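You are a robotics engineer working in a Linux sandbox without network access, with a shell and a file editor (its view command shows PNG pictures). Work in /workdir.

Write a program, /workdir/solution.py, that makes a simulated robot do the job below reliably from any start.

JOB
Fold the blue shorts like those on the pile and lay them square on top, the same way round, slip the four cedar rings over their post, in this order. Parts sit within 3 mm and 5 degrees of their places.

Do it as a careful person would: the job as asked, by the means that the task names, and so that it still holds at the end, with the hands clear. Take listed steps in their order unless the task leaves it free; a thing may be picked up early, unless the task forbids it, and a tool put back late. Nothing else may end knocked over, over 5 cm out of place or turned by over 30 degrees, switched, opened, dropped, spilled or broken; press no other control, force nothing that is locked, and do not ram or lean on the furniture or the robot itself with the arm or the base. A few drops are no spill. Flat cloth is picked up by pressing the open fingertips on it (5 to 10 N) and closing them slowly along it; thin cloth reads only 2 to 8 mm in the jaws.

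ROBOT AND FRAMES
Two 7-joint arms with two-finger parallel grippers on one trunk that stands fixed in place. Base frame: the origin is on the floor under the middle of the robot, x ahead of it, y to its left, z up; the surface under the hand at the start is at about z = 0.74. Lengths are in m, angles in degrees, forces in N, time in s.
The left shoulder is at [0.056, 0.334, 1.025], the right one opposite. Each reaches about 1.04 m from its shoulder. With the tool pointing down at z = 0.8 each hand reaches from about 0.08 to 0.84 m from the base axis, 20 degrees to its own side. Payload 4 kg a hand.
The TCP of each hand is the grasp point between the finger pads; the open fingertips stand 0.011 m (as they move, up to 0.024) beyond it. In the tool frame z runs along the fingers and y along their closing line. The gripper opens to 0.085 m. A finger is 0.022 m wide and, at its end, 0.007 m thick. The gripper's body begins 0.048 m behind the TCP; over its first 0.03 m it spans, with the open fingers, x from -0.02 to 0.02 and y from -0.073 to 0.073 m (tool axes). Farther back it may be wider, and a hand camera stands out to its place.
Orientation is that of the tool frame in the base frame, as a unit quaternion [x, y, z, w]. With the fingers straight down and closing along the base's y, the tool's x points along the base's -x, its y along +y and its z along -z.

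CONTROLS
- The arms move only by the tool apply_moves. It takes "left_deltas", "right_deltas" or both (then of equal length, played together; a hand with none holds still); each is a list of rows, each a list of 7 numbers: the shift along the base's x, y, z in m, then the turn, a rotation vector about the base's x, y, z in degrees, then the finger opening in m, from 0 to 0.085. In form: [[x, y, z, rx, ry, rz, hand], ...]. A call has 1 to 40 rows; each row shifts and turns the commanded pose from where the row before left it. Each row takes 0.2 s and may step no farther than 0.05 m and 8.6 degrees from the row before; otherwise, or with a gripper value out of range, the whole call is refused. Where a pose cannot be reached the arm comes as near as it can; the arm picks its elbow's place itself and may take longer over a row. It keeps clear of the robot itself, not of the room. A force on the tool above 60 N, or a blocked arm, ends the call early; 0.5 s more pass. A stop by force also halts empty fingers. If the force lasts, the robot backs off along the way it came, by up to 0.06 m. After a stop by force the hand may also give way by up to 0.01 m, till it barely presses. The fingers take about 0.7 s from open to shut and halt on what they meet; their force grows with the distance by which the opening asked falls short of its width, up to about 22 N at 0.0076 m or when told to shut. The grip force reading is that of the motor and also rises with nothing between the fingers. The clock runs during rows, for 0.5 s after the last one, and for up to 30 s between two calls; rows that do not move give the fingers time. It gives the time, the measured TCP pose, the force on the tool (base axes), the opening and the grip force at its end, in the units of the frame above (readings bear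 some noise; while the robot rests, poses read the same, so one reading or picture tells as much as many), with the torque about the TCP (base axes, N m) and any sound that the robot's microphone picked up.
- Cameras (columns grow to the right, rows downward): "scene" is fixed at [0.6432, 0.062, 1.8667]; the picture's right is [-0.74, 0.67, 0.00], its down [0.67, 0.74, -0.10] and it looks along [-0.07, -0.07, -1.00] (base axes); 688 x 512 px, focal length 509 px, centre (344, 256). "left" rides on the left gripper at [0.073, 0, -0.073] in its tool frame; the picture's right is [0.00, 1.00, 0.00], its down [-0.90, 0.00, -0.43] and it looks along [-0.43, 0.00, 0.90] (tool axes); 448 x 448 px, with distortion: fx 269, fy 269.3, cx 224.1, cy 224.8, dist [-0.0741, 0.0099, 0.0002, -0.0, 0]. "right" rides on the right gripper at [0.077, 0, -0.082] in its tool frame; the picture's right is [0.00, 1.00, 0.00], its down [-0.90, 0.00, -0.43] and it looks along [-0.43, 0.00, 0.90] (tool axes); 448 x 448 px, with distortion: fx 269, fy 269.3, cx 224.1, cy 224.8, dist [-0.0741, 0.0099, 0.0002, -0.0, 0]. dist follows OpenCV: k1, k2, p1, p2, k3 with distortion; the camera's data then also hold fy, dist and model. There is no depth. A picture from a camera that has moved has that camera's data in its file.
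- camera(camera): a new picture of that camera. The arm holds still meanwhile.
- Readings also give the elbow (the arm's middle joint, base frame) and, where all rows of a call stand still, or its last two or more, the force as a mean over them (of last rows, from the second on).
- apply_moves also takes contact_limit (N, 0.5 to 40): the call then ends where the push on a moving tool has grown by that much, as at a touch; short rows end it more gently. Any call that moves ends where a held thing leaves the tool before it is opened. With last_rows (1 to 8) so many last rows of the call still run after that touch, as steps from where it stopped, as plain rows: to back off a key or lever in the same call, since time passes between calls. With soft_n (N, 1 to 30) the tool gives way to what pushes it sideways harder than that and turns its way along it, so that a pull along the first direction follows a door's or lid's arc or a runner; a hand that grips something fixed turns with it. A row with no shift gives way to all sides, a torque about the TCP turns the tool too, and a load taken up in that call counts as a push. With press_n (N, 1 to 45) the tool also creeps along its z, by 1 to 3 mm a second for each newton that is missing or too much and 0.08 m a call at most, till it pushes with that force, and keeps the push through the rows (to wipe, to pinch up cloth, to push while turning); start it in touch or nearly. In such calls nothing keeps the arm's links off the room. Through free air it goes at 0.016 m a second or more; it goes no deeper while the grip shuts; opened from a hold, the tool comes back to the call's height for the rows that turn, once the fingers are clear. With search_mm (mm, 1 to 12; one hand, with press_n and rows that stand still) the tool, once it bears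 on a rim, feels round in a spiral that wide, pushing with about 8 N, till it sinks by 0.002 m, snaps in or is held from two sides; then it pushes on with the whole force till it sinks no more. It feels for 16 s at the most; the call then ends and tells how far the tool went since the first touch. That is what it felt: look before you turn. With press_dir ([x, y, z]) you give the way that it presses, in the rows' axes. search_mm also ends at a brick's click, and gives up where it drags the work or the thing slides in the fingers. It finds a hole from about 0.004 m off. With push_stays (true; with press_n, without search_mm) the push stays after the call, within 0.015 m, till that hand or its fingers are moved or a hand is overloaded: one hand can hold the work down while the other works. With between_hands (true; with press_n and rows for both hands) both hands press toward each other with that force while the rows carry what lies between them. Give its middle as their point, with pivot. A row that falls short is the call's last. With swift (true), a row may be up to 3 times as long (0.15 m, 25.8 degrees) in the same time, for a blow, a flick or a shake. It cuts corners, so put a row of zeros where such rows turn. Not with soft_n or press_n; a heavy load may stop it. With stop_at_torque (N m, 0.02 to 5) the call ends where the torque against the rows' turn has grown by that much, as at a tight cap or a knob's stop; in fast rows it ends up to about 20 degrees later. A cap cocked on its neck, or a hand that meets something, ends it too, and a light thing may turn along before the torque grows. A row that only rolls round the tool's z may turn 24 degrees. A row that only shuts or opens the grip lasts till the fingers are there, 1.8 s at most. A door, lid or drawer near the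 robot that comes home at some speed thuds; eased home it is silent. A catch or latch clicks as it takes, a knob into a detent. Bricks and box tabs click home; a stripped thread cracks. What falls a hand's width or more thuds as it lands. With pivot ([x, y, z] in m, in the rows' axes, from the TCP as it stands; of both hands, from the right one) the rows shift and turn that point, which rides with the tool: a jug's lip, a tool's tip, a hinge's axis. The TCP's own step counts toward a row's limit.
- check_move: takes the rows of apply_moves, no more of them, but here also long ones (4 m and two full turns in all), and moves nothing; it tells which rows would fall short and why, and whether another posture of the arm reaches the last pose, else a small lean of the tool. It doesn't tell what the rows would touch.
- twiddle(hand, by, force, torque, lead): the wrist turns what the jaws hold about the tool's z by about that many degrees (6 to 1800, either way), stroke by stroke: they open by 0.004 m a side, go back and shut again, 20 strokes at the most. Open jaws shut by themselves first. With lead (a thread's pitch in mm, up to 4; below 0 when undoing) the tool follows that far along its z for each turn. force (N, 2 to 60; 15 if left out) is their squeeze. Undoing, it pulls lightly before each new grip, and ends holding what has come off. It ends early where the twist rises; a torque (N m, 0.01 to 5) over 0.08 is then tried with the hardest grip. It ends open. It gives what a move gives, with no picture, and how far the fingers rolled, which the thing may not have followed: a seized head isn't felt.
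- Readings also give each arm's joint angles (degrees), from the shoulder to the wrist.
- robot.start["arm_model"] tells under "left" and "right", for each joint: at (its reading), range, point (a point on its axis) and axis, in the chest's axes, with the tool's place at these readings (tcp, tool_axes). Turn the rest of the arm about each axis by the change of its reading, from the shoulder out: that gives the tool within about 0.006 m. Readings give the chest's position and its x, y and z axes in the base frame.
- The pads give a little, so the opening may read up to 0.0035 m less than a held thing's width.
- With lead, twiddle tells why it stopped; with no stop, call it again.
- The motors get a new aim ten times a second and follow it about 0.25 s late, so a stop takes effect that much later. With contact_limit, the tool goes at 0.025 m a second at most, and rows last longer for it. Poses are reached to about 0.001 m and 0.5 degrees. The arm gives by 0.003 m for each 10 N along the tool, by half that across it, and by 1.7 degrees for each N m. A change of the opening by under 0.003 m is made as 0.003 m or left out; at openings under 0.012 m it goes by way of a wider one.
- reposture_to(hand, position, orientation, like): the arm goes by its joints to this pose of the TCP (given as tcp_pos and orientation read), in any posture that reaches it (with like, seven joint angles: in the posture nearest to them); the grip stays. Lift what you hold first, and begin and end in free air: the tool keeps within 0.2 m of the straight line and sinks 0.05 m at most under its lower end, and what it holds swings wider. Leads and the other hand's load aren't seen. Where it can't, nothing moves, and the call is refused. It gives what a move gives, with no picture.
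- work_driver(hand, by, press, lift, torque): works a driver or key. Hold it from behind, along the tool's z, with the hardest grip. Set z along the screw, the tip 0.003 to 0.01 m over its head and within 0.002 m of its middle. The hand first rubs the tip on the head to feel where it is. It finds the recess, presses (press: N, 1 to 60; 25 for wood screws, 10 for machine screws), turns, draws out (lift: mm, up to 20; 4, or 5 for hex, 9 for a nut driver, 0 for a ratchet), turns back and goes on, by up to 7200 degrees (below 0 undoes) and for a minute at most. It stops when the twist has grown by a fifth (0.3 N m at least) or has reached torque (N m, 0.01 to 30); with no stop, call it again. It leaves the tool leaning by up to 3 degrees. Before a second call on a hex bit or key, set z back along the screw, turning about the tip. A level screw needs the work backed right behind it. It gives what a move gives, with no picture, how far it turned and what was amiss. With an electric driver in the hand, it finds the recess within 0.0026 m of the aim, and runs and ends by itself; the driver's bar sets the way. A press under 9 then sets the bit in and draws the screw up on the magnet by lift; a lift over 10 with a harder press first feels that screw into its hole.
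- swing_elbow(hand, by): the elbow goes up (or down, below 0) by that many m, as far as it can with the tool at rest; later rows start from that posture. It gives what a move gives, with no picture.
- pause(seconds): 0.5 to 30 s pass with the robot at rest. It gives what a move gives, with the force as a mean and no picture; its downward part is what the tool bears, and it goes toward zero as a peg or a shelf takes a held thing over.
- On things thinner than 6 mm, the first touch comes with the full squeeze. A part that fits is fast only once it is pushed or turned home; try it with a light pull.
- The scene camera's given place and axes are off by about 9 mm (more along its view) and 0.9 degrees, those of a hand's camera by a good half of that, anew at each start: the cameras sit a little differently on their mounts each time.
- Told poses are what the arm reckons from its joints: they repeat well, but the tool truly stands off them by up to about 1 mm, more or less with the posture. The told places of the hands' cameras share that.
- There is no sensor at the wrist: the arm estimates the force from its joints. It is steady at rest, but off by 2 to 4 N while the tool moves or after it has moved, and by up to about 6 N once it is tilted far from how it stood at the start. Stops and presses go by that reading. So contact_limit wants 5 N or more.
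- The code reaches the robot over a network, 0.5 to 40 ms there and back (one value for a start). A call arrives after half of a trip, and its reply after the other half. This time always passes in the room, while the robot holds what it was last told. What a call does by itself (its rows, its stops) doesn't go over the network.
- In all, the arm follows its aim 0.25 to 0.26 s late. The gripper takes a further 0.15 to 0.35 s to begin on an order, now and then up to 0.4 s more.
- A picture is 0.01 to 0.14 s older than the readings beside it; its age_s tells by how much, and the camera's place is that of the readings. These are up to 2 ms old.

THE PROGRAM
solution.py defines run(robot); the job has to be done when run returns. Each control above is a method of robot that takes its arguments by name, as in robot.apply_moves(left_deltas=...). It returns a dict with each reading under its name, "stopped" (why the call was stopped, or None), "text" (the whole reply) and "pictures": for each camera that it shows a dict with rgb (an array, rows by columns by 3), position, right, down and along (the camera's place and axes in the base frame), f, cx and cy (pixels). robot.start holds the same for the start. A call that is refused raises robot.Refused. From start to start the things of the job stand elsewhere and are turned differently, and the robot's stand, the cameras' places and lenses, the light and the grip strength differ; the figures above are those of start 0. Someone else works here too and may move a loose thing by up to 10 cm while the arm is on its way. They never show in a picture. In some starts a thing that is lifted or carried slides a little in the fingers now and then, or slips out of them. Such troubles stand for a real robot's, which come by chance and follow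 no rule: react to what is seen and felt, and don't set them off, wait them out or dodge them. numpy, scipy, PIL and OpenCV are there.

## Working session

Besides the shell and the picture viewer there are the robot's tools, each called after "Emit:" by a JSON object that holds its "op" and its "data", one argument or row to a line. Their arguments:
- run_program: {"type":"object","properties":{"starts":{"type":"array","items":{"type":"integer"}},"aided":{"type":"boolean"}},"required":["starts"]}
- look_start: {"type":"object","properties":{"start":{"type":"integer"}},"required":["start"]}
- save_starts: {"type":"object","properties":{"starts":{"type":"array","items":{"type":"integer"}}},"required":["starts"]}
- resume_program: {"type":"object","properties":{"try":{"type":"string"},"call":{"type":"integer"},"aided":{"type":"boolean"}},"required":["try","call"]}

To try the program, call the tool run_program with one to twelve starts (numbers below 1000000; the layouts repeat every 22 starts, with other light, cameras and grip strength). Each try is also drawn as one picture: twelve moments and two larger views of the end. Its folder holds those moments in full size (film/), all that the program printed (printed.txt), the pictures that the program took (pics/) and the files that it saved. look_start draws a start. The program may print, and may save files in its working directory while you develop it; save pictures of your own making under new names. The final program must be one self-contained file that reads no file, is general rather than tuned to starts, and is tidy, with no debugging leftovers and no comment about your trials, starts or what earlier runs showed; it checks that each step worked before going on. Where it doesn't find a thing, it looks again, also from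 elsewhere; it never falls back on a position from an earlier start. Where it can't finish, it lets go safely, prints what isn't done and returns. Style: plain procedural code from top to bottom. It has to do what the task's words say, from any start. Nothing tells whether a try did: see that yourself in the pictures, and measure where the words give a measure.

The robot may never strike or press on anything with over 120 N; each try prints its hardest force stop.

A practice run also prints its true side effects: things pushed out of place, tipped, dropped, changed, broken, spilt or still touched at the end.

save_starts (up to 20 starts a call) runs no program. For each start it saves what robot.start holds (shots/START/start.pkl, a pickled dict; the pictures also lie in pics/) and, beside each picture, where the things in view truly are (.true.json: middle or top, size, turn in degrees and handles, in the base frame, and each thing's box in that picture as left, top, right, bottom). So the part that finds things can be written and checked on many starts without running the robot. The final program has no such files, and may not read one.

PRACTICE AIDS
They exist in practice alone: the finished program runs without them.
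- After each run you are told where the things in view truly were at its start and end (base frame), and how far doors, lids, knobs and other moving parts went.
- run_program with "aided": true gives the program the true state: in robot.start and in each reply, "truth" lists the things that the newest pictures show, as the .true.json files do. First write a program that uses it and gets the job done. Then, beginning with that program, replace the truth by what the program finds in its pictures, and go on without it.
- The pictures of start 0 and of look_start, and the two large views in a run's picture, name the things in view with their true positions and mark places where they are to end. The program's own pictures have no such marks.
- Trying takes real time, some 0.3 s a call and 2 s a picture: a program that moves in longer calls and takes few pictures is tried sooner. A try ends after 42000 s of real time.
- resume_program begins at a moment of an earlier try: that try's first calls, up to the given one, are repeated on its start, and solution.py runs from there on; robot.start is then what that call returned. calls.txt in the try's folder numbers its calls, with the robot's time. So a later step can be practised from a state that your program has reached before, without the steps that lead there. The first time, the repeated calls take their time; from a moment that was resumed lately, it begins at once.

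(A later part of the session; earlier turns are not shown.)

```bash
cd /workdir; cat src/m.py src/l.py
```

```text
"""Fold the shorts like those on the pile, lay them on top, then slip the cedar rings over their post."""
from itertools import zip_longest

import cv2
import numpy as np
from scipy.ndimage import gaussian_filter1d
from scipy.optimize import least_squares, minimize
from scipy.spatial.transform import Rotation

UP = np.array([0.0, 0.0, 1.0])
HANDS = ("left", "right")
SIDE = {"left": 1, "right": -1}
UPPER_ARM, FOREARM, WRIST = 0.4208, 0.3143, 0.3095
OPEN, HOVER = 0.085, 0.16
TABLE, TABLE_LENGTH, TABLE_DEPTH = 0.74, 1.6, 0.72
RING_RADIUS, RING_THICKNESS, POST_RADIUS, POST_HEIGHT = 0.021, 0.015, 0.042, 0.085
WAIST, BAND, LENGTH, FOLDED_LENGTH, FOLDED_WIDTH, PILE_HEIGHT = 0.36, 0.04, 0.465, 0.26, 0.294, 0.032
# Outlines as (ahead, to the right), from the left end of the cross fold: the shorts folded lengthwise, and the pile.
HALVED = np.array([(0.25, 0), (-0.215, 0.05), (-0.215, 0.293), (-0.02, 0.265), (0.12, 0.229), (0.21, 0.182), (0.25, 0.18)])
PILE = np.array([(0, 0), (0.26, 0), (0.258, 0.184), (0.221, 0.186), (0.19, 0.204), (0.191, 0.278),
                 (0.178, 0.28), (0.178, 0.294), (0.04, 0.282), (0, 0.272)])
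PILE_MIDDLE, PILE_GYRATION = (0.127, 0.145), 0.09
# Stretches of the pile's sides that a finger can push on, each running clockwise.
PILE_SIDES = np.array([((-0.015, 0.26), (-0.015, 0.03)), ((0.025, -0.014), (0.23, -0.014)),
                       ((0.255, 0.03), (0.255, 0.16)), ((0.16, 0.281), (0.025, 0.281))])
CELL, STEPS = 0.002, 30
now = {}


# ---------------------------------------------------------------- geometry

def unit(v):
    return v / np.maximum(np.linalg.norm(v, axis=-1, keepdims=True), 1e-9)


def way(degrees):
    angle = np.radians(degrees)
    return np.stack([np.cos(angle), np.sin(angle), 0 * angle], -1)


def heading(v):
    return np.degrees(np.arctan2(v[..., 1], v[..., 0]))


def wrap(degrees):
    return (degrees + 180) % 360 - 180


def at(p, z=0.0):
    return p * [1, 1, 0] + z * UP


def leftward(v):
    return np.cross(UP, v)


def dot(a, b):
    return (a * b).sum(-1)


def span(a, b):
    return np.linalg.norm(at(a - b), axis=-1)


def over(value, limit):
    return np.maximum(value - limit, 0)


def frame(z, x):
    z = unit(z)
    x = unit(x - z * (x @ z))
    return Rotation.from_matrix(np.stack([x, np.cross(z, x), z], 1))


def turn(axis, degrees):
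    return Rotation.from_rotvec(unit(np.asarray(axis, float)) * np.radians(degrees))


def depth_in(points, origin, ahead, lengthwise, leftwise):
    """How deep points lie in a level rectangle, given by its ranges ahead of and to the left of an origin."""
    a, b = dot(points - origin, ahead), dot(points - origin, leftward(ahead))
    return over(np.min([a - lengthwise[0], lengthwise[1] - a, b - leftwise[0], leftwise[1] - b], 0), 0)


# ---------------------------------------------------------------- arms

def shoulder(hand):
    return now["shoulder"][hand]


def other(hand):
    return "right" if hand == "left" else "left"


def nearest(*points):
    return min(HANDS, key=lambda hand: max(span(p, shoulder(hand)) for p in points))


def position(hand):
    return np.array(now["reading"][hand + "_tcp_pos"])


def orientation(hand):
    return Rotation.from_quat(now["reading"][hand + "_orientation"])


def gap(hand):
    return now["reading"][hand + "_finger_gap"]


def elbow_for(wrist):
    """The raised elbow for a wrist, both measured from the shoulder."""
    reach = np.clip(np.linalg.norm(wrist, axis=-1, keepdims=True), 0.2, UPPER_ARM + FOREARM - 0.001)
    along = unit(wrist)
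    base = (UPPER_ARM ** 2 - FOREARM ** 2 + reach ** 2) / (2 * reach)
    return base * along + np.sqrt(UPPER_ARM ** 2 - base ** 2) * unit(UP - along * along[..., 2:])


def slack(hand, p, rotation):
    """How far (m) a pose of the tool is inside the arm's limits."""
    z = rotation.apply(UP)
    wrist = p - WRIST * z - shoulder(hand)
    reach = np.linalg.norm(wrist)
    bend = np.degrees(np.arccos(np.clip(unit(wrist - elbow_for(wrist)) @ z, -1, 1)))
    return min(UPPER_ARM + FOREARM - 0.012 - reach, reach - 0.27, (110 - bend) / 300)


def posture(hand, p, rotation):
    """Joint angles for a pose, with the elbow up."""
    wrist = p - WRIST * rotation.apply(UP) - shoulder(hand)
    upper, fore = unit(elbow_for(wrist)), unit(wrist - elbow_for(wrist))
    bend = np.degrees(np.arccos(upper @ fore))
    upper_frame = frame(upper, fore)
    hand_frame = (upper_frame * turn([0, 1, 0], bend)).inv() * rotation * turn(UP, 180)
    angles = []
    for joint in (upper_frame, hand_frame):
        a, b, c = joint.as_euler("ZYZ", degrees=True)
        angles.append((wrap(a + 180), -b, wrap(c + 180)) if abs(c if joint is upper_frame else a) > 90 else (a, b, c))
    (a, b, c), (d, e, f) = angles
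    return [float(q) for q in (-SIDE[hand] * a, b, SIDE[hand] * c, bend, SIDE[hand] * d, e, SIDE[hand] * f)]


def lean_needed(hand, p, rotation, axis, most=110):
    """The least turn of the tool about an axis with which the arm reaches p."""
    options = []
    for lean in sorted(range(-50, most + 1, 2), key=abs):
        options.append((slack(hand, p, turn(axis, lean) * rotation), lean))
        if options[-1][0] > 0:
            break
    return max(options)[1]


def reaching(hand, p, rotation):
    """The rotation, tipped away from the shoulder or toward it as far as the reach needs."""
    axis = np.cross(rotation.apply(UP), p - shoulder(hand))
    return turn(axis, lean_needed(hand, p, rotation, axis)) * rotation


def upright(yaw):
    """Fingers straight down, with the camera on the side of this heading."""
    return frame(-UP, way(yaw))


def level(hand, p, closing, least=0):
    """Fingers that close level along a direction, the camera outward, leaning as far as the reach needs."""
    toward = leftward(closing) * (1 if leftward(closing) @ (p - shoulder(hand)) >= 0 else -1)
    axis, rotation = -leftward(toward), upright(heading(toward))
    return turn(axis, max(least, lean_needed(hand, p, rotation, axis, 64))) * rotation


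def lean_of(rotation):
    return np.degrees(np.arccos(np.clip(-rotation.apply(UP)[2], -1, 1)))


def yaw_of(rotation):
    return heading((turn(np.cross(rotation.apply(UP), -UP), lean_of(rotation)) * rotation).apply([1, 0, 0]))


def outward(hand, p):
    return heading(p - shoulder(hand))


def tip_length(opening):
    """How far the fingertips stand beyond the TCP."""
    return 0.024 - 0.93 * (0.057 - np.sqrt(0.057 ** 2 - (opening / 2 - 0.005) ** 2))


def tip_offset(rotation, opening):
    """From the TCP to the lowest point of the fingertips, midway between them."""
    x, _, z = rotation.as_matrix().T
    return z * tip_length(opening) - x * 0.010 * np.clip(4 * x[2], -1, 1)


def hand_corners(opening):
    """Corners of the fingertips, the knuckles and the camera, in the tool's frame."""
    parts = [(0.011, opening / 2 + 0.007, tip_length(opening)), (0.02, 0.063 + 0.12 * opening, -0.048)]
    corners = [(sx * x, sy * y, z) for x, y, z in parts for sx in (1, -1) for sy in (1, -1)]
    return np.array(corners + [(0.11, 0.03, -0.065), (0.11, -0.03, -0.065)])


def hangs_below(rotation, opening):
    """How far the lowest part of the hand lies under the TCP."""
    return -rotation.apply(hand_corners(opening))[:, 2].min()


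def move(ways, step=0.048, **options):
    """Play waypoints (position, rotation, opening, least rows) for one or both hands. None keeps a value."""
    last = {h: (position(h), orientation(h), now["opening"][h]) for h in ways}
    rows = {h: [] for h in ways}
    for points in zip_longest(*ways.values(), fillvalue=(None,)):
        count, steps = 1, {}
        for h, point in zip(ways, points):
            point = (*point, None, None, None)
            goal = [old if new is None else new for old, new in zip(last[h], point)]
            shift, roll = goal[0] - last[h][0], (goal[1] * last[h][1].inv()).as_rotvec(degrees=True)
            count = max(count, np.linalg.norm(shift) / step, np.linalg.norm(roll) / 8.4, point[3] or 1)
            steps[h], last[h] = (shift, roll, last[h][2], goal[2]), goal
        count = int(np.ceil(count))
        for h, (shift, roll, first, final) in steps.items():
            for opening in np.linspace(first, final, count + 1)[1:]:
                rows[h].append([float(v) for v in (*shift / count, *roll / count, opening)])
    for first in range(0, len(rows[h]), 40):
        part = {h: rows[h][first:first + 40] for h in ways}
        now["reading"] = now["robot"].apply_moves(**{h + "_deltas": part[h] for h in ways}, **options)
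        now["opening"].update({h: part[h][-1][6] for h in ways})
        if now["reading"]["stopped"]:
            return False
    return all(np.linalg.norm(position(h) - last[h][0]) < 0.025 for h in ways)


def go(hand, p=None, rotation=None, opening=None, rows=None, **options):
    return move({hand: [(p, rotation, opening, rows)]}, **options)


def rise(hand):
    """Take an empty hand straight up to where it can travel, and open it."""
    p = at(position(hand), max(position(hand)[2], TABLE + HOVER))
    if p[2] > position(hand)[2] + 0.025 or now["opening"][hand] < OPEN:
        go(hand, p, reaching(hand, p, orientation(hand)), OPEN)


def travel(hand, p, rotation):
    """Bring an empty hand through free air to a pose, in the usual posture."""
    robot = now["robot"]
    rise(hand)
    try:
        now["reading"] = robot.reposture_to(hand=hand, position=[float(v) for v in p],
                                            orientation=[float(v) for v in rotation.as_quat()],
                                            like=posture(hand, p, rotation))
    except robot.Refused:
        go(hand, p, rotation)
    return np.linalg.norm(position(hand) - p) < 0.01


def rest(hand):
    p = shoulder(hand) + 0.40 * way(35 * SIDE[hand])
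    if np.linalg.norm(position(hand) - p) > 0.01:
        travel(hand, p, upright(35 * SIDE[hand]))


def begin(robot):
    start = robot.start
    now.update(robot=robot, reading=start, opening={}, shoulder={}, mount={c: np.zeros(6) for c in start["pictures"]})
    for hand in HANDS:
        now["shoulder"][hand] = np.add(start["chest position"], start["arm_model"][hand]["point"][1])
        now["opening"][hand] = OPEN


# ---------------------------------------------------------------- planning two-handed moves

def on_berth(points, margin):
    return on_pile(points, margin, now["berth"])


def behind_trunk(hand, p):
    """How far points lie where the arm would have to reach through the robot's own trunk."""
    d = p - shoulder(hand)
    return over(-0.27 * SIDE[hand] * d[..., 1], d[..., 0])


def strain(hand, p, closing=None):
    """How far points on the table are beyond the easy reach of fingers that close along a direction."""
    d = at(p - shoulder(hand))
    along = 0 if closing is None else dot(d, closing)
    across = np.sqrt(over(dot(d, d), along ** 2))
    return over(np.sqrt(along ** 2 + over(across, 0.26) ** 2 + 0.008), 0.70) + over(0.34, span(d, 0)) + behind_trunk(hand, p)


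def least_lean(hand, p, closing=None):
    """The fingers' direction at points where the tool closes level along a direction and leans as little as it can."""
    d = p - shoulder(hand)
    aside = 0 * d if closing is None else dot(d, closing)[..., None] * closing
    far = np.linalg.norm(d - aside, axis=-1, keepdims=True)
    short = (dot(d, d)[..., None] + WRIST ** 2 - 0.72 ** 2) / (2 * WRIST * far)
    lean = np.clip(np.arcsin(np.clip(d[..., 2:] / far, -1, 1)) + np.arcsin(np.clip(short, -1, 1)), 0, 1.6)
    return np.sin(lean) * unit(at(d - aside)) - np.cos(lean) * UP


def crowding(places, fingers=None):
    """How much too close the arms come with the hands at these places and their fingers in these directions."""
    limbs = []
    for hand in HANDS:
        tcp = places[hand] - shoulder(hand)
        wrist = tcp - WRIST * (fingers[hand] if fingers else least_lean(hand, places[hand]))
        elbow = elbow_for(wrist)
        points = [tcp + part * (wrist - tcp) for part in (0.12, 0.4, 0.7, 1)] + [(wrist + elbow) / 2, elbow, elbow / 2, 0 * elbow]
        limbs.append((shoulder(hand) + np.stack(points, -2)).astype(np.float32))
    radii = np.float32([0.075, 0.085] + [0.095] * 6)
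    apart = np.linalg.norm(limbs[0][..., :, None, :] - limbs[1][..., None, :, :], axis=-1) - radii - radii[:, None]
    return over(0, apart.min((-1, -2))) + over(places["right"][..., 1], places["left"][..., 1])


def taking_cost(a, b):
    """The cost of taking the cloth at point a with the left hand and at b with the right one."""
    cost = 6 * crowding({"left": at(a, TABLE + 0.06), "right": at(b, TABLE + 0.06)})
    return cost + sum(8 * strain(hand, p) + 0.4 * over(span(p, shoulder(hand)), 0.84) for hand, p in zip(HANDS, (a, b)))


def plan_lay(lead, width, length, breadth, then):
    """The best way to lay down cloth that hangs from both hands, with lead on the left as they go forward.

    Returns the cost, the point between the hands at the end, and the direction of travel. The cloth trails by length
    and reaches out by breadth to each side; then(point) prices what is to be done with it next.
    """
    depth, along, angle = np.meshgrid(np.arange(0.03, 0.6, 0.02), np.arange(-0.46, 0.6, 0.02), np.arange(0, 360, 7.5))
    place, forward = on_table(depth.ravel(), along.ravel()), way(angle.ravel())
    sides = {lead: width / 2, other(lead): -width / 2}

    def point(back, side, height=0.0):
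        return place - back * forward + side * leftward(forward) + height * UP

    cost = 0
    for hand, side in sides.items():
        start, end = point(length, side), point(0, side)
        far, depth = span(start, shoulder(hand)), dot(start - now["table"][0], now["table"][1])
        cost += 8 * (strain(hand, end) + off_table(end, -0.07) + over(depth, 0.61) + over(0.36, far) + behind_trunk(hand, start))
        cost += 5 * over(far, 1.0) + 0.5 * over(span(point(length + 0.08, side), shoulder(hand)), 1.0)
        cost += 0.1 * over(span(end, shoulder(hand)), 0.7) + 0.5 * (off_table(end, 0.05) + on_berth(end, 0.06))
    for back in np.linspace(0, length, 4):
        for side, weight in ((-1, 0.3), (-0.65, 2), (0, 3), (0.65, 2), (1, 0.3)):
            p = point(back, side * (width / 2 + (breadth - width / 2) * min(0.3 + 1.3 * back / length, 1)))
            cost += weight * off_table(p, 0.02) + 0.03 * off_table(p, 0.08) + (0.4 if side else 5) * on_berth(p, 0.06)
    for thing in now["things"]:
        cost += 3 * depth_in(thing["place"], place, forward, (-length - 0.1, 0.12), (-breadth - 0.07, breadth + 0.07))
    keep = np.argsort(cost)[:9000]
    place, forward, cost = place[keep], forward[keep], cost[keep]
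    cost += then(point)
    for part in (0, 0.5, 1):
        cost += 1.5 * crowding({hand: point(part * length, side, part * length + 0.03) for hand, side in sides.items()})
    return cost.min(), place[cost.argmin()], forward[cost.argmin()]


def crossing_cost(left, right):
    """The cost of taking the halved shorts at both ends of their cross fold."""
    across = unit(right - left)
    places = {"left": at(left + 0.03 * across, TABLE + 0.03), "right": at(right - 0.04 * across, TABLE + 0.03)}
    fingers = {hand: unit(least_lean(hand, places[hand], across) + 0.15 * SIDE[hand] * across) for hand in HANDS}
    cost = 4 * crowding(places, fingers)
    for hand, p in places.items():
        roll, far = abs(wrap(heading(across) + 90 - outward(hand, p))), span(p, shoulder(hand))
        cost += 8 * strain(hand, p - 0.05 * SIDE[hand] * across, across) + 0.4 * over(far, 0.72)
        cost += 0.002 * over(roll, 70)
    return cost


def plan_halving(lead):
    """Lay the shorts hanging from their middle line, hems in the lead hand, where they can be taken and put on the pile."""
    def then(point):
        rim = [point(*p) for p in ((0, -0.245), (0.18, -0.225), (0.24, 0.02), (0.245, 0.255), (0, 0.23), (0, 0))]
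        return crossing_cost(point(0, 0.005), point(0.24, 0.03)) + sum(3 * (off_table(p, 0.02) + on_berth(p, 0.05)) for p in rim)

    return plan_lay(lead, 0.42, 0.25, 0.24, then)


def halving_cost(lead, middle, hems):
    """The cost of taking the flat shorts by the hems with the lead hand, and by the waist's middle with the other."""
    down = unit(hems - middle)
    places = {lead: at(hems, TABLE + 0.03), other(lead): at(middle + 0.03 * down, TABLE + 0.03)}
    closings = {lead: leftward(down), other(lead): down}
    cost = 4 * crowding(places, {hand: least_lean(hand, places[hand], closings[hand]) for hand in HANDS})
    return cost + sum(8 * strain(h, places[h], closings[h]) + 0.4 * over(span(places[h], shoulder(h)), 0.72) for h in HANDS)


def plan_spreading(lead, line=None):
    """Lay the shorts hanging from their waist where they can be halved next. The hands' line now has this heading."""
    def then(point):
        cost = np.minimum(*(halving_cost(hand, point(-0.02, 0), point(0.42, 0)) + now["halving"][hand][0] for hand in HANDS))
        cost += 6 * (off_table(point(0, 0), 0.06) + off_table(point(0.45, 0), 0.09) + on_berth(point(0.45, 0), 0.1))
        return cost + (0 if line is None else 0.0006 * abs(wrap(heading(SIDE[lead] * (point(0, 1) - point(0, 0))) - line)))

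    return plan_lay(lead, 0.30, 0.44, 0.29, then)


def plan_opening(lead, width):
    """Lay the shorts hanging from any two corners so that their far end can be taken and spread next."""
    cost, _, onward = now["spreading"][other(lead)]

    def then(point):
        pairs = [(point(0.38, 0.06), point(0.22, -0.2)), (point(0.22, 0.2), point(0.38, -0.06))]
        reach = sum(taking_cost(*pair[::SIDE[lead]]) for pair in pairs)
        return cost + 0.3 * reach + 0.001 * abs(wrap(heading(point(1, 0) - point(0, 0)) - heading(onward)))

    return plan_lay(lead, width, 0.42, max(0.23, width / 2 + 0.05), then)


def plan_folding():
    """Plan where the shorts are halved and spread, for each hand as the lead. Returns the least cost."""
    now["halving"] = {hand: plan_halving(hand) for hand in HANDS}
    now["spreading"] = {hand: plan_spreading(hand) for hand in HANDS}
    return min(plan[0] for plan in now["spreading"].values())


def part_way(pose, goal, part):
    """The pile's pose when it has gone this part of the way to a goal."""
    ahead = way(heading(pose[1]) + part * wrap(heading(goal[1]) - heading(pose[1])))
    middle = (1 - part) * placed(PILE_MIDDLE, *pose) + part * placed(PILE_MIDDLE, *goal)
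    return middle - placed(PILE_MIDDLE, 0, ahead), ahead


def barred(goal):
    """Whether the shorts lie in the pile's way to a goal."""
    return np.any([on_pile(now["shorts"][::15, None], 0.03, part_way(now["pile"], goal, part)) for part in (0.5, 1)], (0, 1))


def stacking_cost(pose):
    """The cost of laying the shorts on the pile with both hands, if the pile lay so."""
    cost = 0
    for hand, right in zip(HANDS, (0.06, 0.22)):
        start, end = placed((0.32, right), *pose), placed((0.015, right), *pose)
        cost += 8 * (strain(hand, end) + over(0.42, span(end, shoulder(hand))) + over(dot(start - now["table"][0], now["table"][1]), 0.61))
        cost += 8 * (over(span(start, shoulder(hand)), 1.0) + behind_trunk(hand, start))
        cost += 0.004 * over(abs(wrap(heading(pose[1]) - outward(hand, end))), 90)
    return cost


def choose_berth():
    """The pose for the pile in which both hands reach over it and there is room to fold the shorts beside it."""
    start, shifts = now["pile"], np.arange(-0.5, 0.5, 0.02)
    depth, along, roll = (values.ravel() for values in np.meshgrid(shifts, shifts, np.arange(-90, 91, 7.5)))
    middle, ahead = placed(PILE_MIDDLE, *start) + on_table(depth, along) - on_table(0, 0), way(heading(start[1]) + roll)
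    goal, far = (middle - placed(PILE_MIDDLE, 0, ahead), ahead), np.hypot(depth, along)
    cost = stacking_cost(goal) + 0.1 * (far > 0.01) + 0.6 * far + 0.0025 * abs(roll) + 0.002 * over(abs(roll), 200 * far)
    cost += 8 * np.minimum(*(over(span(middle, shoulder(hand)), 0.88) for hand in HANDS))
    cost += sum(16 * off_table(placed(corner, *goal), 0.015) for corner in PILE[[0, 1, 7, 9]])
    cost += 0.2 * barred(goal)
    options = []
    for lane in shifts[1::2]:
        k = np.argmin(cost + (abs(along - lane) > 0.001) * 9)
        if cost[k] < cost.min() + 0.5:
            now["berth"] = goal[0][k], goal[1][k]
            options.append((cost[k] + plan_folding(), now["berth"]))
    return min(options, key=lambda option: option[0])[1]
```

```bash
cd /workdir; cat src/b.py src/s.py src/d.py; cat seq.py sp.py ops.py
```

```text
# ---------------------------------------------------------------- moving the pile

def look_at_pile():
    return look(placed(PILE_MIDDLE, *now["pile"]), 0.5, now["height"], pile=True)


def find_pile():
    """Look again where the pile lies, and return the view."""
    view = look_at_pile()
    if view:
        origin, ahead, apart = fit_shape(view, now["outline"], heading(now["pile"][1]) + np.array([-20, 0, 20]))
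        if np.median(apart) < 0.008:
            now["pile"] = origin, ahead
    return view


def pile_offset(goal):
    """The shift of the pile's middle and the turn that lead to a goal."""
    return placed(PILE_MIDDLE, *goal) - placed(PILE_MIDDLE, *now["pile"]), wrap(heading(goal[1]) - heading(now["pile"][1]))


def pile_error(goal):
    shift, roll = pile_offset(goal)
    return np.hypot(span(shift, 0), 0.003 * roll)


def drag(goal):
    """Press the open fingertips on the bare pile and draw it toward a pose."""
    shift, roll = pile_offset(goal)
    part = min(1, 30 / max(abs(roll), 1))
    start = at(placed(PILE_MIDDLE, *now["pile"]), TABLE + PILE_HEIGHT)
    hand = nearest(start, start + part * shift)
    closing = outward(hand, start + 0.3 * part * shift) + 90 - 0.3 * part * roll
    poses = []
    for k in np.linspace(0, part, 4):
        rotation = level(hand, start + k * shift + 0.03 * UP, way(closing + 1.2 * k * roll))
        poses.append((start + k * shift - tip_offset(rotation, 0.08), rotation, 0.08, 3))
    p, rotation = poses[0][:2]
    rest(other(hand))
    travel(hand, p + 0.1 * UP, reaching(hand, p + 0.1 * UP, rotation))
    go(hand, p + 0.015 * UP, rotation, 0.08)
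    go(hand, p - 0.006 * UP, contact_limit=6)
    sunk = (position(hand) - p)[2] * UP
    move({hand: [(q + sunk, *others) for q, *others in poses]}, step=0.015, press_n=26, press_dir=[0, 0, -1])
    rise(hand)
    now["pile"] = part_way(now["pile"], goal, part)
    return True


def prodding(hand, start, end, normal):
    """A rotation in which the shut fingertips push the pile's side while the rest of the hand stays clear of it. Or None."""
    out = outward(hand, end)
    for lean in range(0, 65, 8):
        for skew in (0, -25, 25):
            for camera in (way(out), normal, -normal):
                rotation = frame(turn(way(out + skew - 90), lean).apply(-UP), camera)
                offset = tip_offset(rotation, 0)
                body = rotation.apply(hand_corners(0)[4:]) - offset
                if ((body[:, 2] > np.where(body @ normal > -0.005, 0.06, 0.004)).all() and abs(wrap(yaw_of(rotation) - out)) < 140
                        and all(slack(hand, p - offset, rotation) > 0 for p in (start, end))):
                    return rotation
    return None


def plan_pushes(goal):
    """Straight pushes on the pile's sides, the best first: the error left, start, end, the side's normal, the pile's new pose."""
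    side, part, slant = (values.ravel() for values in np.meshgrid(range(4), np.linspace(0, 1, 11), (-20, -10, 0, 10, 20)))
    first, last = (placed(PILE_SIDES[side, k], *now["pile"]) for k in (0, 1))
    start, normal = first + part[:, None] * (last - first), -leftward(unit(last - first))
    along, arm = way(heading(normal) + slant), start - placed(PILE_MIDDLE, *now["pile"])
    shift, roll = pile_offset(goal)
    turned, slips, ends = 0 * part, 0 * part, []
    for length in np.arange(0.004, 0.17, 0.004):
        lever = span(arm, 0)[:, None] * way(heading(arm) + turned)
        spin = np.cross(lever, along)[:, 2] / (PILE_GYRATION ** 2 + dot(arm, arm))
        slips += 0.0002 * over(abs(wrap(heading(along - spin[:, None] * leftward(lever)) - heading(normal) - turned)), 25)
        turned = turned + np.degrees(0.004 * spin)
        moved = length * along + arm - span(arm, 0)[:, None] * way(heading(arm) + turned)
        ends.append((np.hypot(span(moved, shift), 0.003 * (turned - roll)) + slips + 0.1 * length, length + 0 * part, turned, *moved.T))
    ends = np.array(ends)
    errors, lengths, turned, *moved = ends[ends[:, 0].argmin(0), :, range(len(part))].T
    for k in np.argsort(errors):
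        ahead = way(heading(now["pile"][1]) + turned[k])
        origin = start[k] - arm[k] + np.transpose(moved)[k] - placed(PILE_MIDDLE, 0, ahead)
        yield errors[k], start[k] - 0.035 * along[k], start[k] + (lengths[k] - 0.008) * along[k], normal[k], (origin, ahead)


def push(goal):
    """Give the pile the best push toward a pose that a hand can make."""
    obstacles = np.vstack([now["shorts"], *(thing["place"] for thing in now["things"])])
    for error, start, end, normal, pose in plan_pushes(goal):
        worthwhile = error < pile_error(goal) - 0.002 and span(obstacles, start - 0.03 * normal).min() > 0.07
        for hand in sorted(HANDS, key=lambda hand: span(end, shoulder(hand))) if worthwhile else []:
            rotation = prodding(hand, start, end, normal)
            if rotation is not None:
                start, end = (at(p, TABLE + 0.005) - tip_offset(rotation, 0) for p in (start, end))
                rest(other(hand))
                hover(hand, start, rotation)
                go(hand, start + 0.06 * UP, rotation, 0.0)
                if move({hand: [(start, None, None, 2), (end, None, None, int(span(start, end) / 0.02) + 1)]}):
                    now["pile"] = pose
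                back = position(hand) + 0.02 * unit(start - end)
                move({hand: [(back,), (back + 0.06 * UP, reaching(hand, back + 0.06 * UP, rotation))]})
                return True
    return False


def move_pile(goal, tolerance, bare):
    """Bring the pile to a pose, looking after each stroke. With the shorts on it, it is only pushed from the side."""
    for attempt in range(12):
        before = now["pile"]
        stroke = drag if bare and span(pile_offset(goal)[0], 0) > 0.04 else push
        if pile_error(goal) < tolerance or not stroke(goal):
            break
        find_pile()
        if pile_error(before) < 0.003:
            break
    return pile_error(goal) < 0.045


# ---------------------------------------------------------------- the table and what is on it

def brightening(pictures, normal, offsets, along):
    """How strongly the pictures turn from dark to bright across a line, for each offset along its normal."""
    points = TABLE * UP + offsets[:, None, None] * normal + along[:, None] * leftward(normal)
    total = np.zeros(len(offsets))
    for picture in pictures:
        rgb, seen = colours(picture, points)
        shade = np.log(rgb.sum(-1) + 30)
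        seen &= (rgb.max(-1) > 30) & ~blue(rgb)
        step = shade[4:] - shade[:-4]
        total[2:-2] += (np.sign(step) * np.clip(abs(step) - 0.15, 0, 0.5) * (seen[4:] & seen[:-4])).sum(1)
    return gaussian_filter1d(total, 1)


def find_table(first, later):
    """The middle of the table's front edge and the direction into the table. Its ends show only in later pictures."""
    offsets, angles = np.arange(0.3, 0.65, 0.004), np.arange(-70, 70.1, 1.0)
    scores = np.array([brightening(first, way(a), offsets, np.arange(-0.7, 0.7, 0.02)) for a in angles])
    best = np.unravel_index(scores.argmax(), scores.shape)
    ahead, front = way(angles[best[0]]), offsets[best[1]]
    middles, depths = np.arange(-0.45, 0.45, 0.004), front + np.arange(0.02, TABLE_DEPTH, 0.02)
    right = brightening(first + later, leftward(ahead), middles - TABLE_LENGTH / 2, -depths)
    left = brightening(first + later, -leftward(ahead), -middles[::-1] - TABLE_LENGTH / 2, depths)[::-1]
    return at(front * ahead + bool(later) * middles[(left + right).argmax()] * leftward(ahead), TABLE), ahead


def on_table(depth, along):
    """The point so far into the table and so far to the left of its middle."""
    front, ahead = now["table"]
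    return front + np.multiply.outer(depth, ahead) + np.multiply.outer(along, leftward(ahead))


def off_table(points, margin):
    """How far points lie outside the table top, shrunk by a margin."""
    front, ahead = now["table"]
    depth, along = dot(points - front, ahead), dot(points - front, leftward(ahead))
    return over(abs(depth - TABLE_DEPTH / 2), TABLE_DEPTH / 2 - margin) + over(abs(along), TABLE_LENGTH / 2 - margin)


def on_pile(points, margin, pose=None):
    return depth_in(points, *(pose or now["pile"]), (-margin, FOLDED_LENGTH + margin), (-FOLDED_WIDTH - margin, margin))


def scan(depth=0.21, shift=0.0):
    """Pictures along the whole table."""
    pictures = []
    for along in (0.57, 0.19, -0.19, -0.57):
        target = on_table(depth, along + shift)
        hand = nearest(target)
        pictures.append(glance(hand, target, 0.52, np.clip(wrap(heading(now["table"][1]) - outward(hand, target)), -60, 60)))
    return pictures


def list_things(pictures):
    """The loose rings and the post in the pictures, each at the place given by the nearest of them."""
    things = []
    found = [wooden_things(picture, on_table(TABLE_DEPTH / 2, 0), 0.85) for picture in pictures]
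    for kind in ("post", "ring"):
        seen = sorted(((span(p, picture["position"]), k, p) for k, picture in enumerate(pictures) for p in found[k][kind]),
                      key=lambda s: s[:2])
        for group in groups([s[2] for s in seen], 0.036):
            place = seen[group[0]][2]
            if all(span(place, t["place"]) > 0.07 for t in things if t["kind"] == "post"):
                things.append({"kind": kind, "place": place})
    return things


def every(kind):
    return [thing for thing in now["things"] if thing["kind"] == kind]


def find_things(pictures):
    """Find the post and the rings that are not yet on it, looking again from elsewhere while some are missing."""
    for depth, shift in ((0.21, 0), (0.42, -0.1), (0.12, 0.15), (None, None)):
        now["things"] = list_things(pictures)
        if len(every("post")) == 1 and len(every("ring")) >= 4 - now["threaded"]:
            return True
        if depth:
            pictures += scan(depth, shift)
    return False


def find_blue(pictures):
    """The middles of the blue things on the table, the largest first."""
    points = grid(on_table(TABLE_DEPTH / 2, 0) + 0.015 * UP, 0.9, 0.006)
    votes = np.zeros(points.shape[:2])
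    for picture in pictures:
        rgb, seen = colours(picture, points)
        votes += seen * np.where(blue(rgb), 1, -1.1)
    cloth = closed((votes > 0) & (off_table(points, 0) == 0), 0.006, 0.006).astype(np.uint8)
    parts = max((blobs(cv2.erode(cloth, disk(depth, 0.006)), 15) for depth in (0.03, 0.05, 0.07)), key=lambda parts: min(len(parts), 2))
    return [points[part].mean(0) for part in parts]


def survey():
    """Find the table, the rings, the post, the pile and the shorts, and calibrate both hands' cameras."""
    pictures = [dict(picture, camera=name, gap=OPEN) for name, picture in now["robot"].start["pictures"].items()]
    now.update(table=find_table(pictures, []), threaded=0)
    views = scan()
    now["table"] = find_table(pictures, views)
    find_things(views)
    for hand in HANDS[::-1]:
        rings = sorted(every("ring"), key=lambda ring: abs(span(ring["place"], shoulder(hand)) - 0.55))
        if not any(calibrate(hand, ring["place"]) for ring in rings):
            return False
    now["table"] = find_table(pictures, views)
    find_things(views)
    places = find_blue(views)[:2]
    if len(places) < 2:
        places = find_blue(scan(0.4, 0.1))[:2]
    views = [view for view in (look(place, 0.45, PILE_HEIGHT - 0.004, pile=True) for place in places) if view]
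    if len(views) < 2 or not every("post"):
        return False
    fits = [fit_shape(view, PILE, range(0, 360, 45)) for view in views]
    k = np.argmin([fit[2].max() for fit in fits])
    now.update(pile=fits[k][:2], outline=PILE, height=PILE_HEIGHT - 0.004, shorts=views[1 - k]["edge"])
    return np.percentile(fits[k][2], 90) < 0.015


# ---------------------------------------------------------------- dev
import time, os, pickle, traceback
T0 = time.time()
def fmt(x):
    if isinstance(x, (np.ndarray, float, np.floating)): return np.round(np.asarray(x, float), 3).tolist()
    if isinstance(x, (tuple, list)): return [fmt(y) for y in x]
    if isinstance(x, dict): return '<view>' if 'mask' in x else '<pic>' if 'rgb' in x else '<ways>' if 'left' in x and isinstance(x['left'], tuple) else {k: fmt(v) for k, v in x.items()}
    if isinstance(x, Rotation): return 'R'
    return x
def log(*a):
    with open("log.txt", "a") as f: print(*[fmt(x) for x in a], file=f)
def note(tag, *hands):
    r = now["reading"]
    extra = [l for l in r['text'].split('\n') if l and not l.startswith(('stops so far', 'left_', 'right_', 'chest', 'time_s')) and 'allow a turn' not in l]
    log(f"   {tag} t={r['time_s']} real={time.time()-T0:.0f}", *[f"{h[0]}:{np.round(r[h+'_tcp_pos'],3).tolist()} lean{lean_of(orientation(h)):.0f} F{r[h+'_force']} g{r[h+'_finger_gap']}" for h in hands], extra or '')
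_move, _travel = move, travel
def move(ways, **k):
    ok = _move(ways, **k); note('move' if ok else 'MOVE!', *ways); return ok
def travel(hand, p, rotation):
    ok = _travel(hand, p, rotation)
    if not ok: note('TRAVEL!', hand); log('   wanted', p)
    return ok
def photo(hand, tag=""):
    r = now["robot"].camera(camera=hand); now["n"] = now.get("n", 0) + 1
    if not tag: now["looked"] = hand
    p = dict(r["pictures"][hand], camera=hand, gap=gap(hand) if hand in HANDS else 0)
    for t in r.get("truth") or []:
        if t["name"] == "blue shorts": now["true"] = t
    pickle.dump(dict(pic=p, truth=r.get("truth"), mount=now["mount"][hand], t=now["reading"]["time_s"]), open(f"s{now['n']:03d}{tag}.pkl", "wb"))
    if tag: log("   PHOTO", now["n"], tag, hand)
    return p
_look = look
def look(*a, **k):
    v = _look(*a, **k); now["v"] = now.get("v", 0) + 1
    log("VIEW", now["v"], "pic", now["n"], v and v["area"], {k: now.get("true", {}).get(k) for k in ("own_corners", "neck", "top_z", "lies_open")})
    if v: np.savez_compressed(f"v{now['v']:02d}.npz", origin=v["points"][0, 0], rgb=np.clip(v["rgb"], 0, 255).astype(np.uint8), mask=v["mask"])
    return v
def traced(name, args=True, result=True):
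    f = globals()[name]
    def g(*a, **k):
        if args: log(">", name, f"real={time.time()-T0:.0f}", *(a if args is True else args(*a)))
        r = f(*a, **k)
        if result: log("<", name, r if result is True else result(r))
        return r
    globals()[name] = g
for n in ("calibrate", "shift", "thread", "lay", "halve", "stack", "move_pile", "drag", "push", "fetch", "take_up", "slide", "tauten", "make_room", "return_post", "thread_rings"): traced(n)
traced("fit_shape", False, lambda r: [r[0], r[1], r[2].max(), np.median(r[2])])
for n in ("find_legs", "find_table", "list_things", "grip", "spot", "fold_shorts"): traced(n, False)
traced("spread"); traced("open_out", lambda a: a[:1], False); traced("find_waist", False, lambda w: w and {k: w[k] for k in ("ends", "whole", "seam")})
_survey = survey
def survey():
    ok = _survey(); log("SURVEY", ok, now["mount"], now.get("pile")); pickle.dump({k: now.get(k) for k in ("table", "pile", "mount", "things")}, open("world.pkl", "wb")); return ok
START = int(("x_start0" + os.getcwd()).split("start")[-1].split("_")[0].split("/")[0])
CAP = 1e9
_find_shorts = find_shorts
def find_shorts(*a):
    v = _find_shorts(*a)
    if time.time() - T0 > CAP + 1200 * (a[0] == 0.44): raise TimeoutError
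    return v
_fold_shorts = fold_shorts
def fold_shorts():
    try: return _fold_shorts()
    except TimeoutError: log("TIME"); return False
    except Exception: log(traceback.format_exc()); print("EXC"); return False
_run = run
def run(robot):
    try: _run(robot)
    except Exception: log(traceback.format_exc()); print("EXC")
_find_pile = find_pile
def find_pile():
    guess = now["pile"]; v = _find_pile(); o, a = now["pile"]
    log("PILE", placed(PILE_MIDDLE, o, a), heading(a), "guess", placed(PILE_MIDDLE, *guess), heading(guess[1])); return v
_choose = choose_berth
def choose_berth():
    b = _choose(); log("BERTH", placed(PILE_MIDDLE, *b), heading(b[1]), "from", placed(PILE_MIDDLE, *now["pile"]), heading(now["pile"][1])); return b
# views of each run in order, with true corners (hem green, waist red) and the next grips (orange)
import sys,real,re,cv2,numpy as np
from fake import module
m=module(); S=int(sys.argv[2]); N=int(sys.argv[3]); rows=[]
for st in sys.argv[4:]:
    st,*rng=st.split(':'); V=real.views(f'runs/{sys.argv[1]}_start{st}',.79); L=open(V[0]['d']+'/log.txt').read(); ims=[]
    for r in V:
        if r['k']<3 or rng and not int(rng[0])<=r['k']<=int(rng[1]): continue
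        v=real.load(m,r); s=v['shade']; hp=s-cv2.GaussianBlur(s,(0,0),4); g=np.clip(150+hp*350+(s-np.median(s[v['mask']>0]))*100,0,255); g[v['mask']==0]=235
        im=cv2.cvtColor(g.astype(np.uint8),cv2.COLOR_GRAY2BGR); px=lambda p:tuple(int(round(x)) for x in ((np.array(p[:2])-v['points'][0,0,:2])/m.CELL)[::-1])
        for k,p in enumerate(r['truth'].get('own_corners') or []): cv2.circle(im,px(p),5,(0,160,0) if k<2 else (0,0,255),2)
        T=L[L.index(f"VIEW {r['k']} "):].split('\nVIEW')[0]; op=re.findall(r'> (open_out|spread|halve|fold_across|stack|take_up|fetch)',T); pre=T.split('< grip')[0].split('\n')[-2] if '< grip' in T else ''
        P=[np.array(eval(p)) for p in re.findall(r'[lr]:(\[.*?\])',pre)]
        for p in P: cv2.drawMarker(im,px(p),(0,140,255),cv2.MARKER_TILTED_CROSS,14,3)
        im=cv2.resize(real.crop(im,v['mask'],165),(S,S),interpolation=cv2.INTER_AREA); cv2.putText(im,f"{r['name']} {op[-1][:5] if op else ''} {'MISS' if 'grip False' in T else ''}{'SLIP' if 'lay False' in T else ''}",(2,11),0,.38,(0,0,200),1,cv2.LINE_AA); ims.append(im)
    rows+=ims
rows+=[rows[0]*0]*(-len(rows)%N); cv2.imwrite('v/a.png',np.vstack([np.hstack(rows[k:k+N]) for k in range(0,len(rows),N)]))
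# every spread: state before and after, in the frame of the lay (forward = up)
import sys,real,re,cv2,glob,numpy as np
from fake import module
m=module(); S=int(sys.argv[1]); N=int(sys.argv[2]); ims=[]
def shade(v):
    s=v['shade']; hp=s-cv2.GaussianBlur(s,(0,0),4); v['g']=np.clip(150+hp*350+(s-np.median(s[v['mask']>0]))*100,0,255); v['g'][v['mask']==0]=235
for d in sorted(sum((glob.glob(f'runs/{x}_*') for x in sys.argv[3:]),[])):
    L=open(d+'/log.txt').read(); V={r['k']:r for r in real.views(d,.79)}; parts=re.split(r'\nVIEW ',L)[1:]
    for i,T in enumerate(parts[:-1]):
        k=int(T.split()[0]); g=re.search(r'> lay real=\d+ (\w+) (\[.*?\]\]) ([\d.]+)',T)
        if '> spread' not in T or not g or k+1 not in V: continue
        c,p,f=eval(g[2]); p,f=np.array(p),np.array(f); r=V[k+1]; v=real.load(m,r); shade(v)
        u,w=np.meshgrid(np.linspace(.09,-.55,S),np.linspace(-.36,.36,S*9//8),indexing='ij'); P=m.placed(np.stack([u,w],-1),p,f); im=cv2.cvtColor(m.sample(v,'g',P).astype(np.uint8),cv2.COLOR_GRAY2BGR)
        import pickle; m.now.update(pickle.load(open(d+'/world.pkl','rb'))); im[m.off_table(P,0)>0,0]=120
        px=lambda q:(int((-(q-p)@m.leftward(f)+.36)/.64*S),int((.09-(q-p)@f)/.64*S))
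        for j,q in enumerate(r['truth'].get('own_corners') or []): cv2.circle(im,px(np.array(q)),3,(0,160,0) if j<2 else (0,0,255),1)
        n=parts[i+1]; op=re.findall(r'> (open_out|spread|halve)',n); leans=re.findall(r'lean(\d+)',T.split('> lay')[1].split('\n')[1]); W=re.search(r"'whole': (\w)\w+, 'seam': (.)",n)
        cv2.putText(im,f"{d[6:8]}/{r['name']} {op[0][:2] if op else ''} a{v['area']*1000:.0f} w{g[3][2:5]}",(2,10),0,.36,(0,0,200),1,cv2.LINE_AA)
        cv2.putText(im,f"{g[1][0]} h{m.heading(f):.0f} L{'/'.join(leans)} {W[1]+W[2] if W else '--'}{'x' if 'find_legs None' in n else ''}",(2,S-3),0,.36,(200,0,0),1,cv2.LINE_AA); ims.append(im)
ims+=[ims[0]*0]*(-len(ims)%N); cv2.imwrite('v/a.png',np.vstack([np.hstack(ims[k:k+N]) for k in range(0,len(ims),N)]))
# one line per run: the operations and their outcome
import sys,glob,re
for d in sorted(glob.glob(f'/workdir/runs/{sys.argv[1]}_*'),key=lambda d:int(d.split('start')[-1])):
    out=[]
    try: L=open(d+'/log.txt').read().split('\n')
    except Exception: continue
    for l in L:
        g=re.match(r'> (open_out|spread|halve|fold_across|stack|take_up|fetch|slide) real=(\d+)',l)
        if g: out.append(f"{g[1][:5]}@{int(g[2])//60}")
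        g=re.match(r'VIEW (\d+) pic \d+ (\S+)',l)
        if g: out.append(f"[{g[1]}]")
        g=re.match(r'< tauten ([\d.]+)',l)
        if g: out.append('w'+g[1][1:4])
        if l.startswith('< grip False'): out.append('MISS')
        if l.startswith('< lay False'): out.append('SLIP')
        if 'Traceback' in l: out.append('EXC')
        if 'TRAVEL!' in l: out.append('T!')
        if 'MOVE!' in l and out and 'contact' not in l: out.append('!')
    print(d.split('start')[-1],*out)
```

```bash
cd /workdir; export OMP_NUM_THREADS=1; cat pk.py; python3 pk.py 024 320 5 86 22; python3 ops.py 024 | cut -c1-420
```

```text
# packets on the pile: true corners in the pile's frame, and the top view
import sys,re,glob,pickle,cv2,numpy as np
from fake import module
m=module(); ims=[]; S=int(sys.argv[2])
for st in sys.argv[3:]:
    d=f'runs/{sys.argv[1]}_start{st}'; L=open(d+'/log.txt').read().split('\n')
    for i,l in enumerate(L):
        if l.startswith('TRUTH'):
            T=eval(l[6:]); o,a=[np.array(eval(x)) for x in re.findall(r'\[.*?\]',L[i+1])]; loc=lambda p:(np.round([(np.array(p)-o)@a,-(np.array(p)-o)@m.leftward(a),p[2]-.772],3)*1000).astype(int).tolist()
            var=[x for x in L[:i] if x.startswith('VARIANT')][-1:]
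            print(st,var,'corners',[loc(p) for p in T['corners']],'own',[loc(p) for p in T['own_corners']],'neck',loc(T['neck']),'c',loc(T['centre']),'top',round(T['top_z']-.772,3),{k:v for k,v in T.items() if k not in('name','corners','own_corners','neck','centre','top_z','box')})
            k=int(re.match(r'VIEW (\d+)',[x for x in L[:i] if x.startswith('VIEW')][-1])[1]); z=np.load(f'{d}/v{k:02d}.npz'); 
            u,v=np.meshgrid(np.linspace(.33,-.07,S),np.linspace(-.055,.345,S),indexing='ij'); P=o+u[...,None]*a-v[...,None]*m.leftward(a); q=((P-z['origin'])[...,:2]/m.CELL).astype(np.float32)
            im=cv2.remap(z['rgb'][...,::-1].copy(),q[...,1],q[...,0],cv2.INTER_CUBIC); im=cv2.convertScaleAbs(im,alpha=1.5)
            px=lambda u,v:(int((v+.055)/.4*S),int((.33-u)/.4*S))
            cv2.polylines(im,[np.int32([px(*p) for p in m.PILE])],True,(0,255,255),1)
            for p in T['corners']: x=loc(p); cv2.circle(im,px(x[0]/1e3,x[1]/1e3),3,(255,0,255),-1)
            for j,p in enumerate(T['own_corners']+[T['neck']]): x=loc(p); cv2.circle(im,px(x[0]/1e3,x[1]/1e3),3,[(0,255,0),(0,0,255),(255,255,255)][j//2],-1)
            cv2.putText(im,st,(2,11),0,.4,(0,0,255),1,cv2.LINE_AA); ims.append(im)
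N=1600//S; ims+=[ims[0]*0]*(-len(ims)%N); cv2.imwrite('v/a.png',np.vstack([np.hstack(ims[k:k+N]) for k in range(0,len(ims),N)]))
5 ["VARIANT [0.04, 0.055, 'brush']"] corners [[-2, 33, 8], [-7, 281, 13], [271, 194, 30], [242, 25, 13]] own [[204, 246, 37], [163, 278, 8], [271, 194, 30], [253, 195, 19]] neck [250, 47, 9] c [112, 141, 15] top 0.052 {'lies_open': 0.29}
5 ['VARIANT pat'] corners [[-2, 33, 8], [-5, 280, 15], [267, 197, 33], [243, 25, 14]] own [[203, 246, 38], [164, 277, 9], [267, 197, 33], [253, 196, 17]] neck [251, 48, 9] c [112, 141, 14] top 0.053 {'lies_open': 0.29}
5 ['VARIANT spread'] corners [[-14, 39, 11], [-7, 283, 10], [264, 202, 33], [257, 42, 11]] own [[202, 246, 38], [163, 277, 9], [264, 202, 33], [253, 196, 16]] neck [250, 49, 8] c [111, 143, 13] top 0.043 {'lies_open': 0.29}
86 ["VARIANT [0.03, 0.045, 'sweep']"] corners [[5, 9, 24], [1, 289, 12], [167, 315, 5], [266, 36, 14]] own [[199, 262, 14], [167, 315, 5], [256, 228, 21], [257, 172, 3]] neck [268, 56, 17] c [117, 144, 13] top 0.047 {'lies_open': 0.3}
86 ['VARIANT pat'] corners [[5, 9, 23], [0, 289, 12], [167, 315, 5], [266, 36, 14]] own [[199, 262, 14], [167, 315, 5], [256, 227, 21], [257, 172, 3]] neck [268, 56, 17] c [116, 144, 12] top 0.041 {'lies_open': 0.31}
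86 ['VARIANT spread'] corners [[1, 8, 9], [0, 289, 11], [167, 315, 5], [267, 38, 14]] own [[199, 262, 14], [167, 315, 5], [257, 226, 23], [257, 172, 3]] neck [269, 58, 17] c [116, 144, 11] top 0.032 {'lies_open': 0.31}
22 ["VARIANT [0.035, 0.05, 'sweep']"] corners [[9, 264, 5], [169, 277, 3], [296, -98, -17], [13, 19, 21]] own [[168, 275, 16], [207, -88, -19], [310, 79, 3], [242, 121, 48]] neck [223, -23, 22] c [159, 74, 9] top 0.058 {'lies_open': 0.33}
2 [1] [2] ! ! ! ! [3] ! ! [4] [5] open_@13 ! w.42 [6] open_@25 ! w.42 [7] sprea@37 fetch@37 [8] sprea@45 fetch@45 [9] open_@53 ! w.45 [10] open_@64 ! w.35 [11] sprea@77 ! w.29 [12] open_@90 ! w.41 [13] open_@98 w.46 [14] sprea@106 ! w.29 [15] [16] [17] [18]
5 [1] [2] [3] open_@12 ! w.31 [4] open_@26 w.47 [5] open_@37 w.47 [6] sprea@54 w.32 [7] open_@63 ! w.44 [8] sprea@75 w.32 [9] halve@86 slide@86 slide@87 ! w.40 [10] [11] stack@96 [12] ! [13] ! ! [14]
10 [1] [2] ! [3] open_@13 ! w.40 ! ! [4] ! ! [5] [6] sprea@29 ! w.30 [7] sprea@48 ! w.30 [8] sprea@59 ! w.31 [9] open_@73 ! w.44 [10] open_@85 ! w.38 [11] open_@94 ! w.38 [12] open_@101 w.47 [13] open_@109 w.47 [14] [15] [16] [17] [18] [19] [20] [21] !
22 T! [1] [2] ! [3] [4] open_@14 ! w.43 [5] open_@26 ! w.42 [6] sprea@35 w.32 [7] halve@54 slide@54 slide@55 ! w.42 [8] [9] stack@70 [10] take_@79 ! [11] open_@91 ! w.41 [12] open_@99 w.47 [13] sprea@106 ! w.29 [14] [15] [16] !
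25 [1] [2] [3] open_@13 ! w.41 ! [4] ! [5] ! [6] [7] ! [8] [9] sprea@29 ! w.27 [10] sprea@47 ! w.27 [11] sprea@58 ! w.28 [12] halve@70 slide@70 slide@71 MISS [13] open_@77 w.47 [14] sprea@89 ! w.30 [15] halve@96 slide@96 slide@97 ! w.4 [16] open_@104 ! w.36 [17] [18] [19] [20] [21]
29 [1] [2] ! ! [3] ! ! [4] [5] [6] [7] [8] open_@15 ! w.31 [9] open_@26 ! w.41 [10] sprea@42 MISS [11] open_@50 w.46 [12] open_@60 ! w.39 [13] open_@73 ! w.33 [14] sprea@81 ! w.31 [15] sprea@93 w.32 [16] open_@100 ! w.38 [17] open_@108 ! w.41 [18] [19] [20] [21] [22] [23] [24]
43 T! [1] [2] ! ! ! [3] open_@13 ! w.45 [4] sprea@24 w.32 [5] halve@34 slide@34 slide@37 ! w.44 [6] open_@54 w.47 [7] open_@67 ! w.45 [8] sprea@79 ! w.28 [9] sprea@90 ! w.28 [10] halve@97 slide@97 slide@98 ! w.38 SLIP [11] open_@104 w.47 [12] !
56 [1] [2] ! ! [3] [4] open_@13 ! w.23 [5] open_@25 ! w.46 [6] sprea@33 fetch@33 [7] sprea@44 ! w.25 [8] open_@59 ! w.43 [9] open_@72 ! w.44 SLIP [10] open_@80 ! w.39 [11] open_@93 ! w.43 [12] open_@100 w.47 [13] sprea@107 ! w.28 [14] [15] [16] [17] [18] [19] ! ! ! ! ! ! ! ! ! ! ! ! ! ! ! ! ! ! ! ! ! ! ! ! ! ! ! ! ! ! ! ! !
57 [1] [2] ! ! [3] ! ! [4] ! ! [5] ! ! [6] [7] [8] [9] open_@19 ! w.22 [10] open_@31 ! w.28 [11] sprea@50 fetch@50 [12] open_@54 ! w.44 [13] sprea@68 fetch@68 [14] sprea@71 fetch@71 [15] open_@74 ! w.42 [16] sprea@85 ! w.28 [17] open_@96 ! w.39 [18] open_@103 ! w.43 [19] open_@109 ! w.42 [20] [21] [22]
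80 [1] [2] ! [3] ! [4] ! [5] [6] open_@15 ! w.29 [7] open_@27 w.47 [8] sprea@46 MISS [9] sprea@50 ! MISS [10] open_@54 w.47 [11] sprea@63 ! w.28 [12] open_@74 ! w.42 [13] open_@85 ! w.38 [14] sprea@93 w.32 [15] open_@100 ! w.40 [16] sprea@107 w.32 [17] [18] [19]
83 [1] [2] ! ! [3] [4] open_@14 ! ! w.24 [5] open_@24 w.33 SLIP [6] open_@32 ! w.26 [7] take_@56 ! [8] open_@67 w.46 [9] open_@78 ! w.44 [10] sprea@90 ! w.30 [11] sprea@97 ! w.26 [12] open_@103 ! w.43 [13] [14] [15]
86 [1] [2] [3] open_@13 w.46 ! ! [4] ! [5] ! ! [6] ! ! [7] [8] ! [9] [10] sprea@29 w.32 [11] halve@45 slide@45 slide@47 w.43 [12] [13] stack@61 [14] ! [15] ! ! [16] [17] [18] [19] [20] [21]
```

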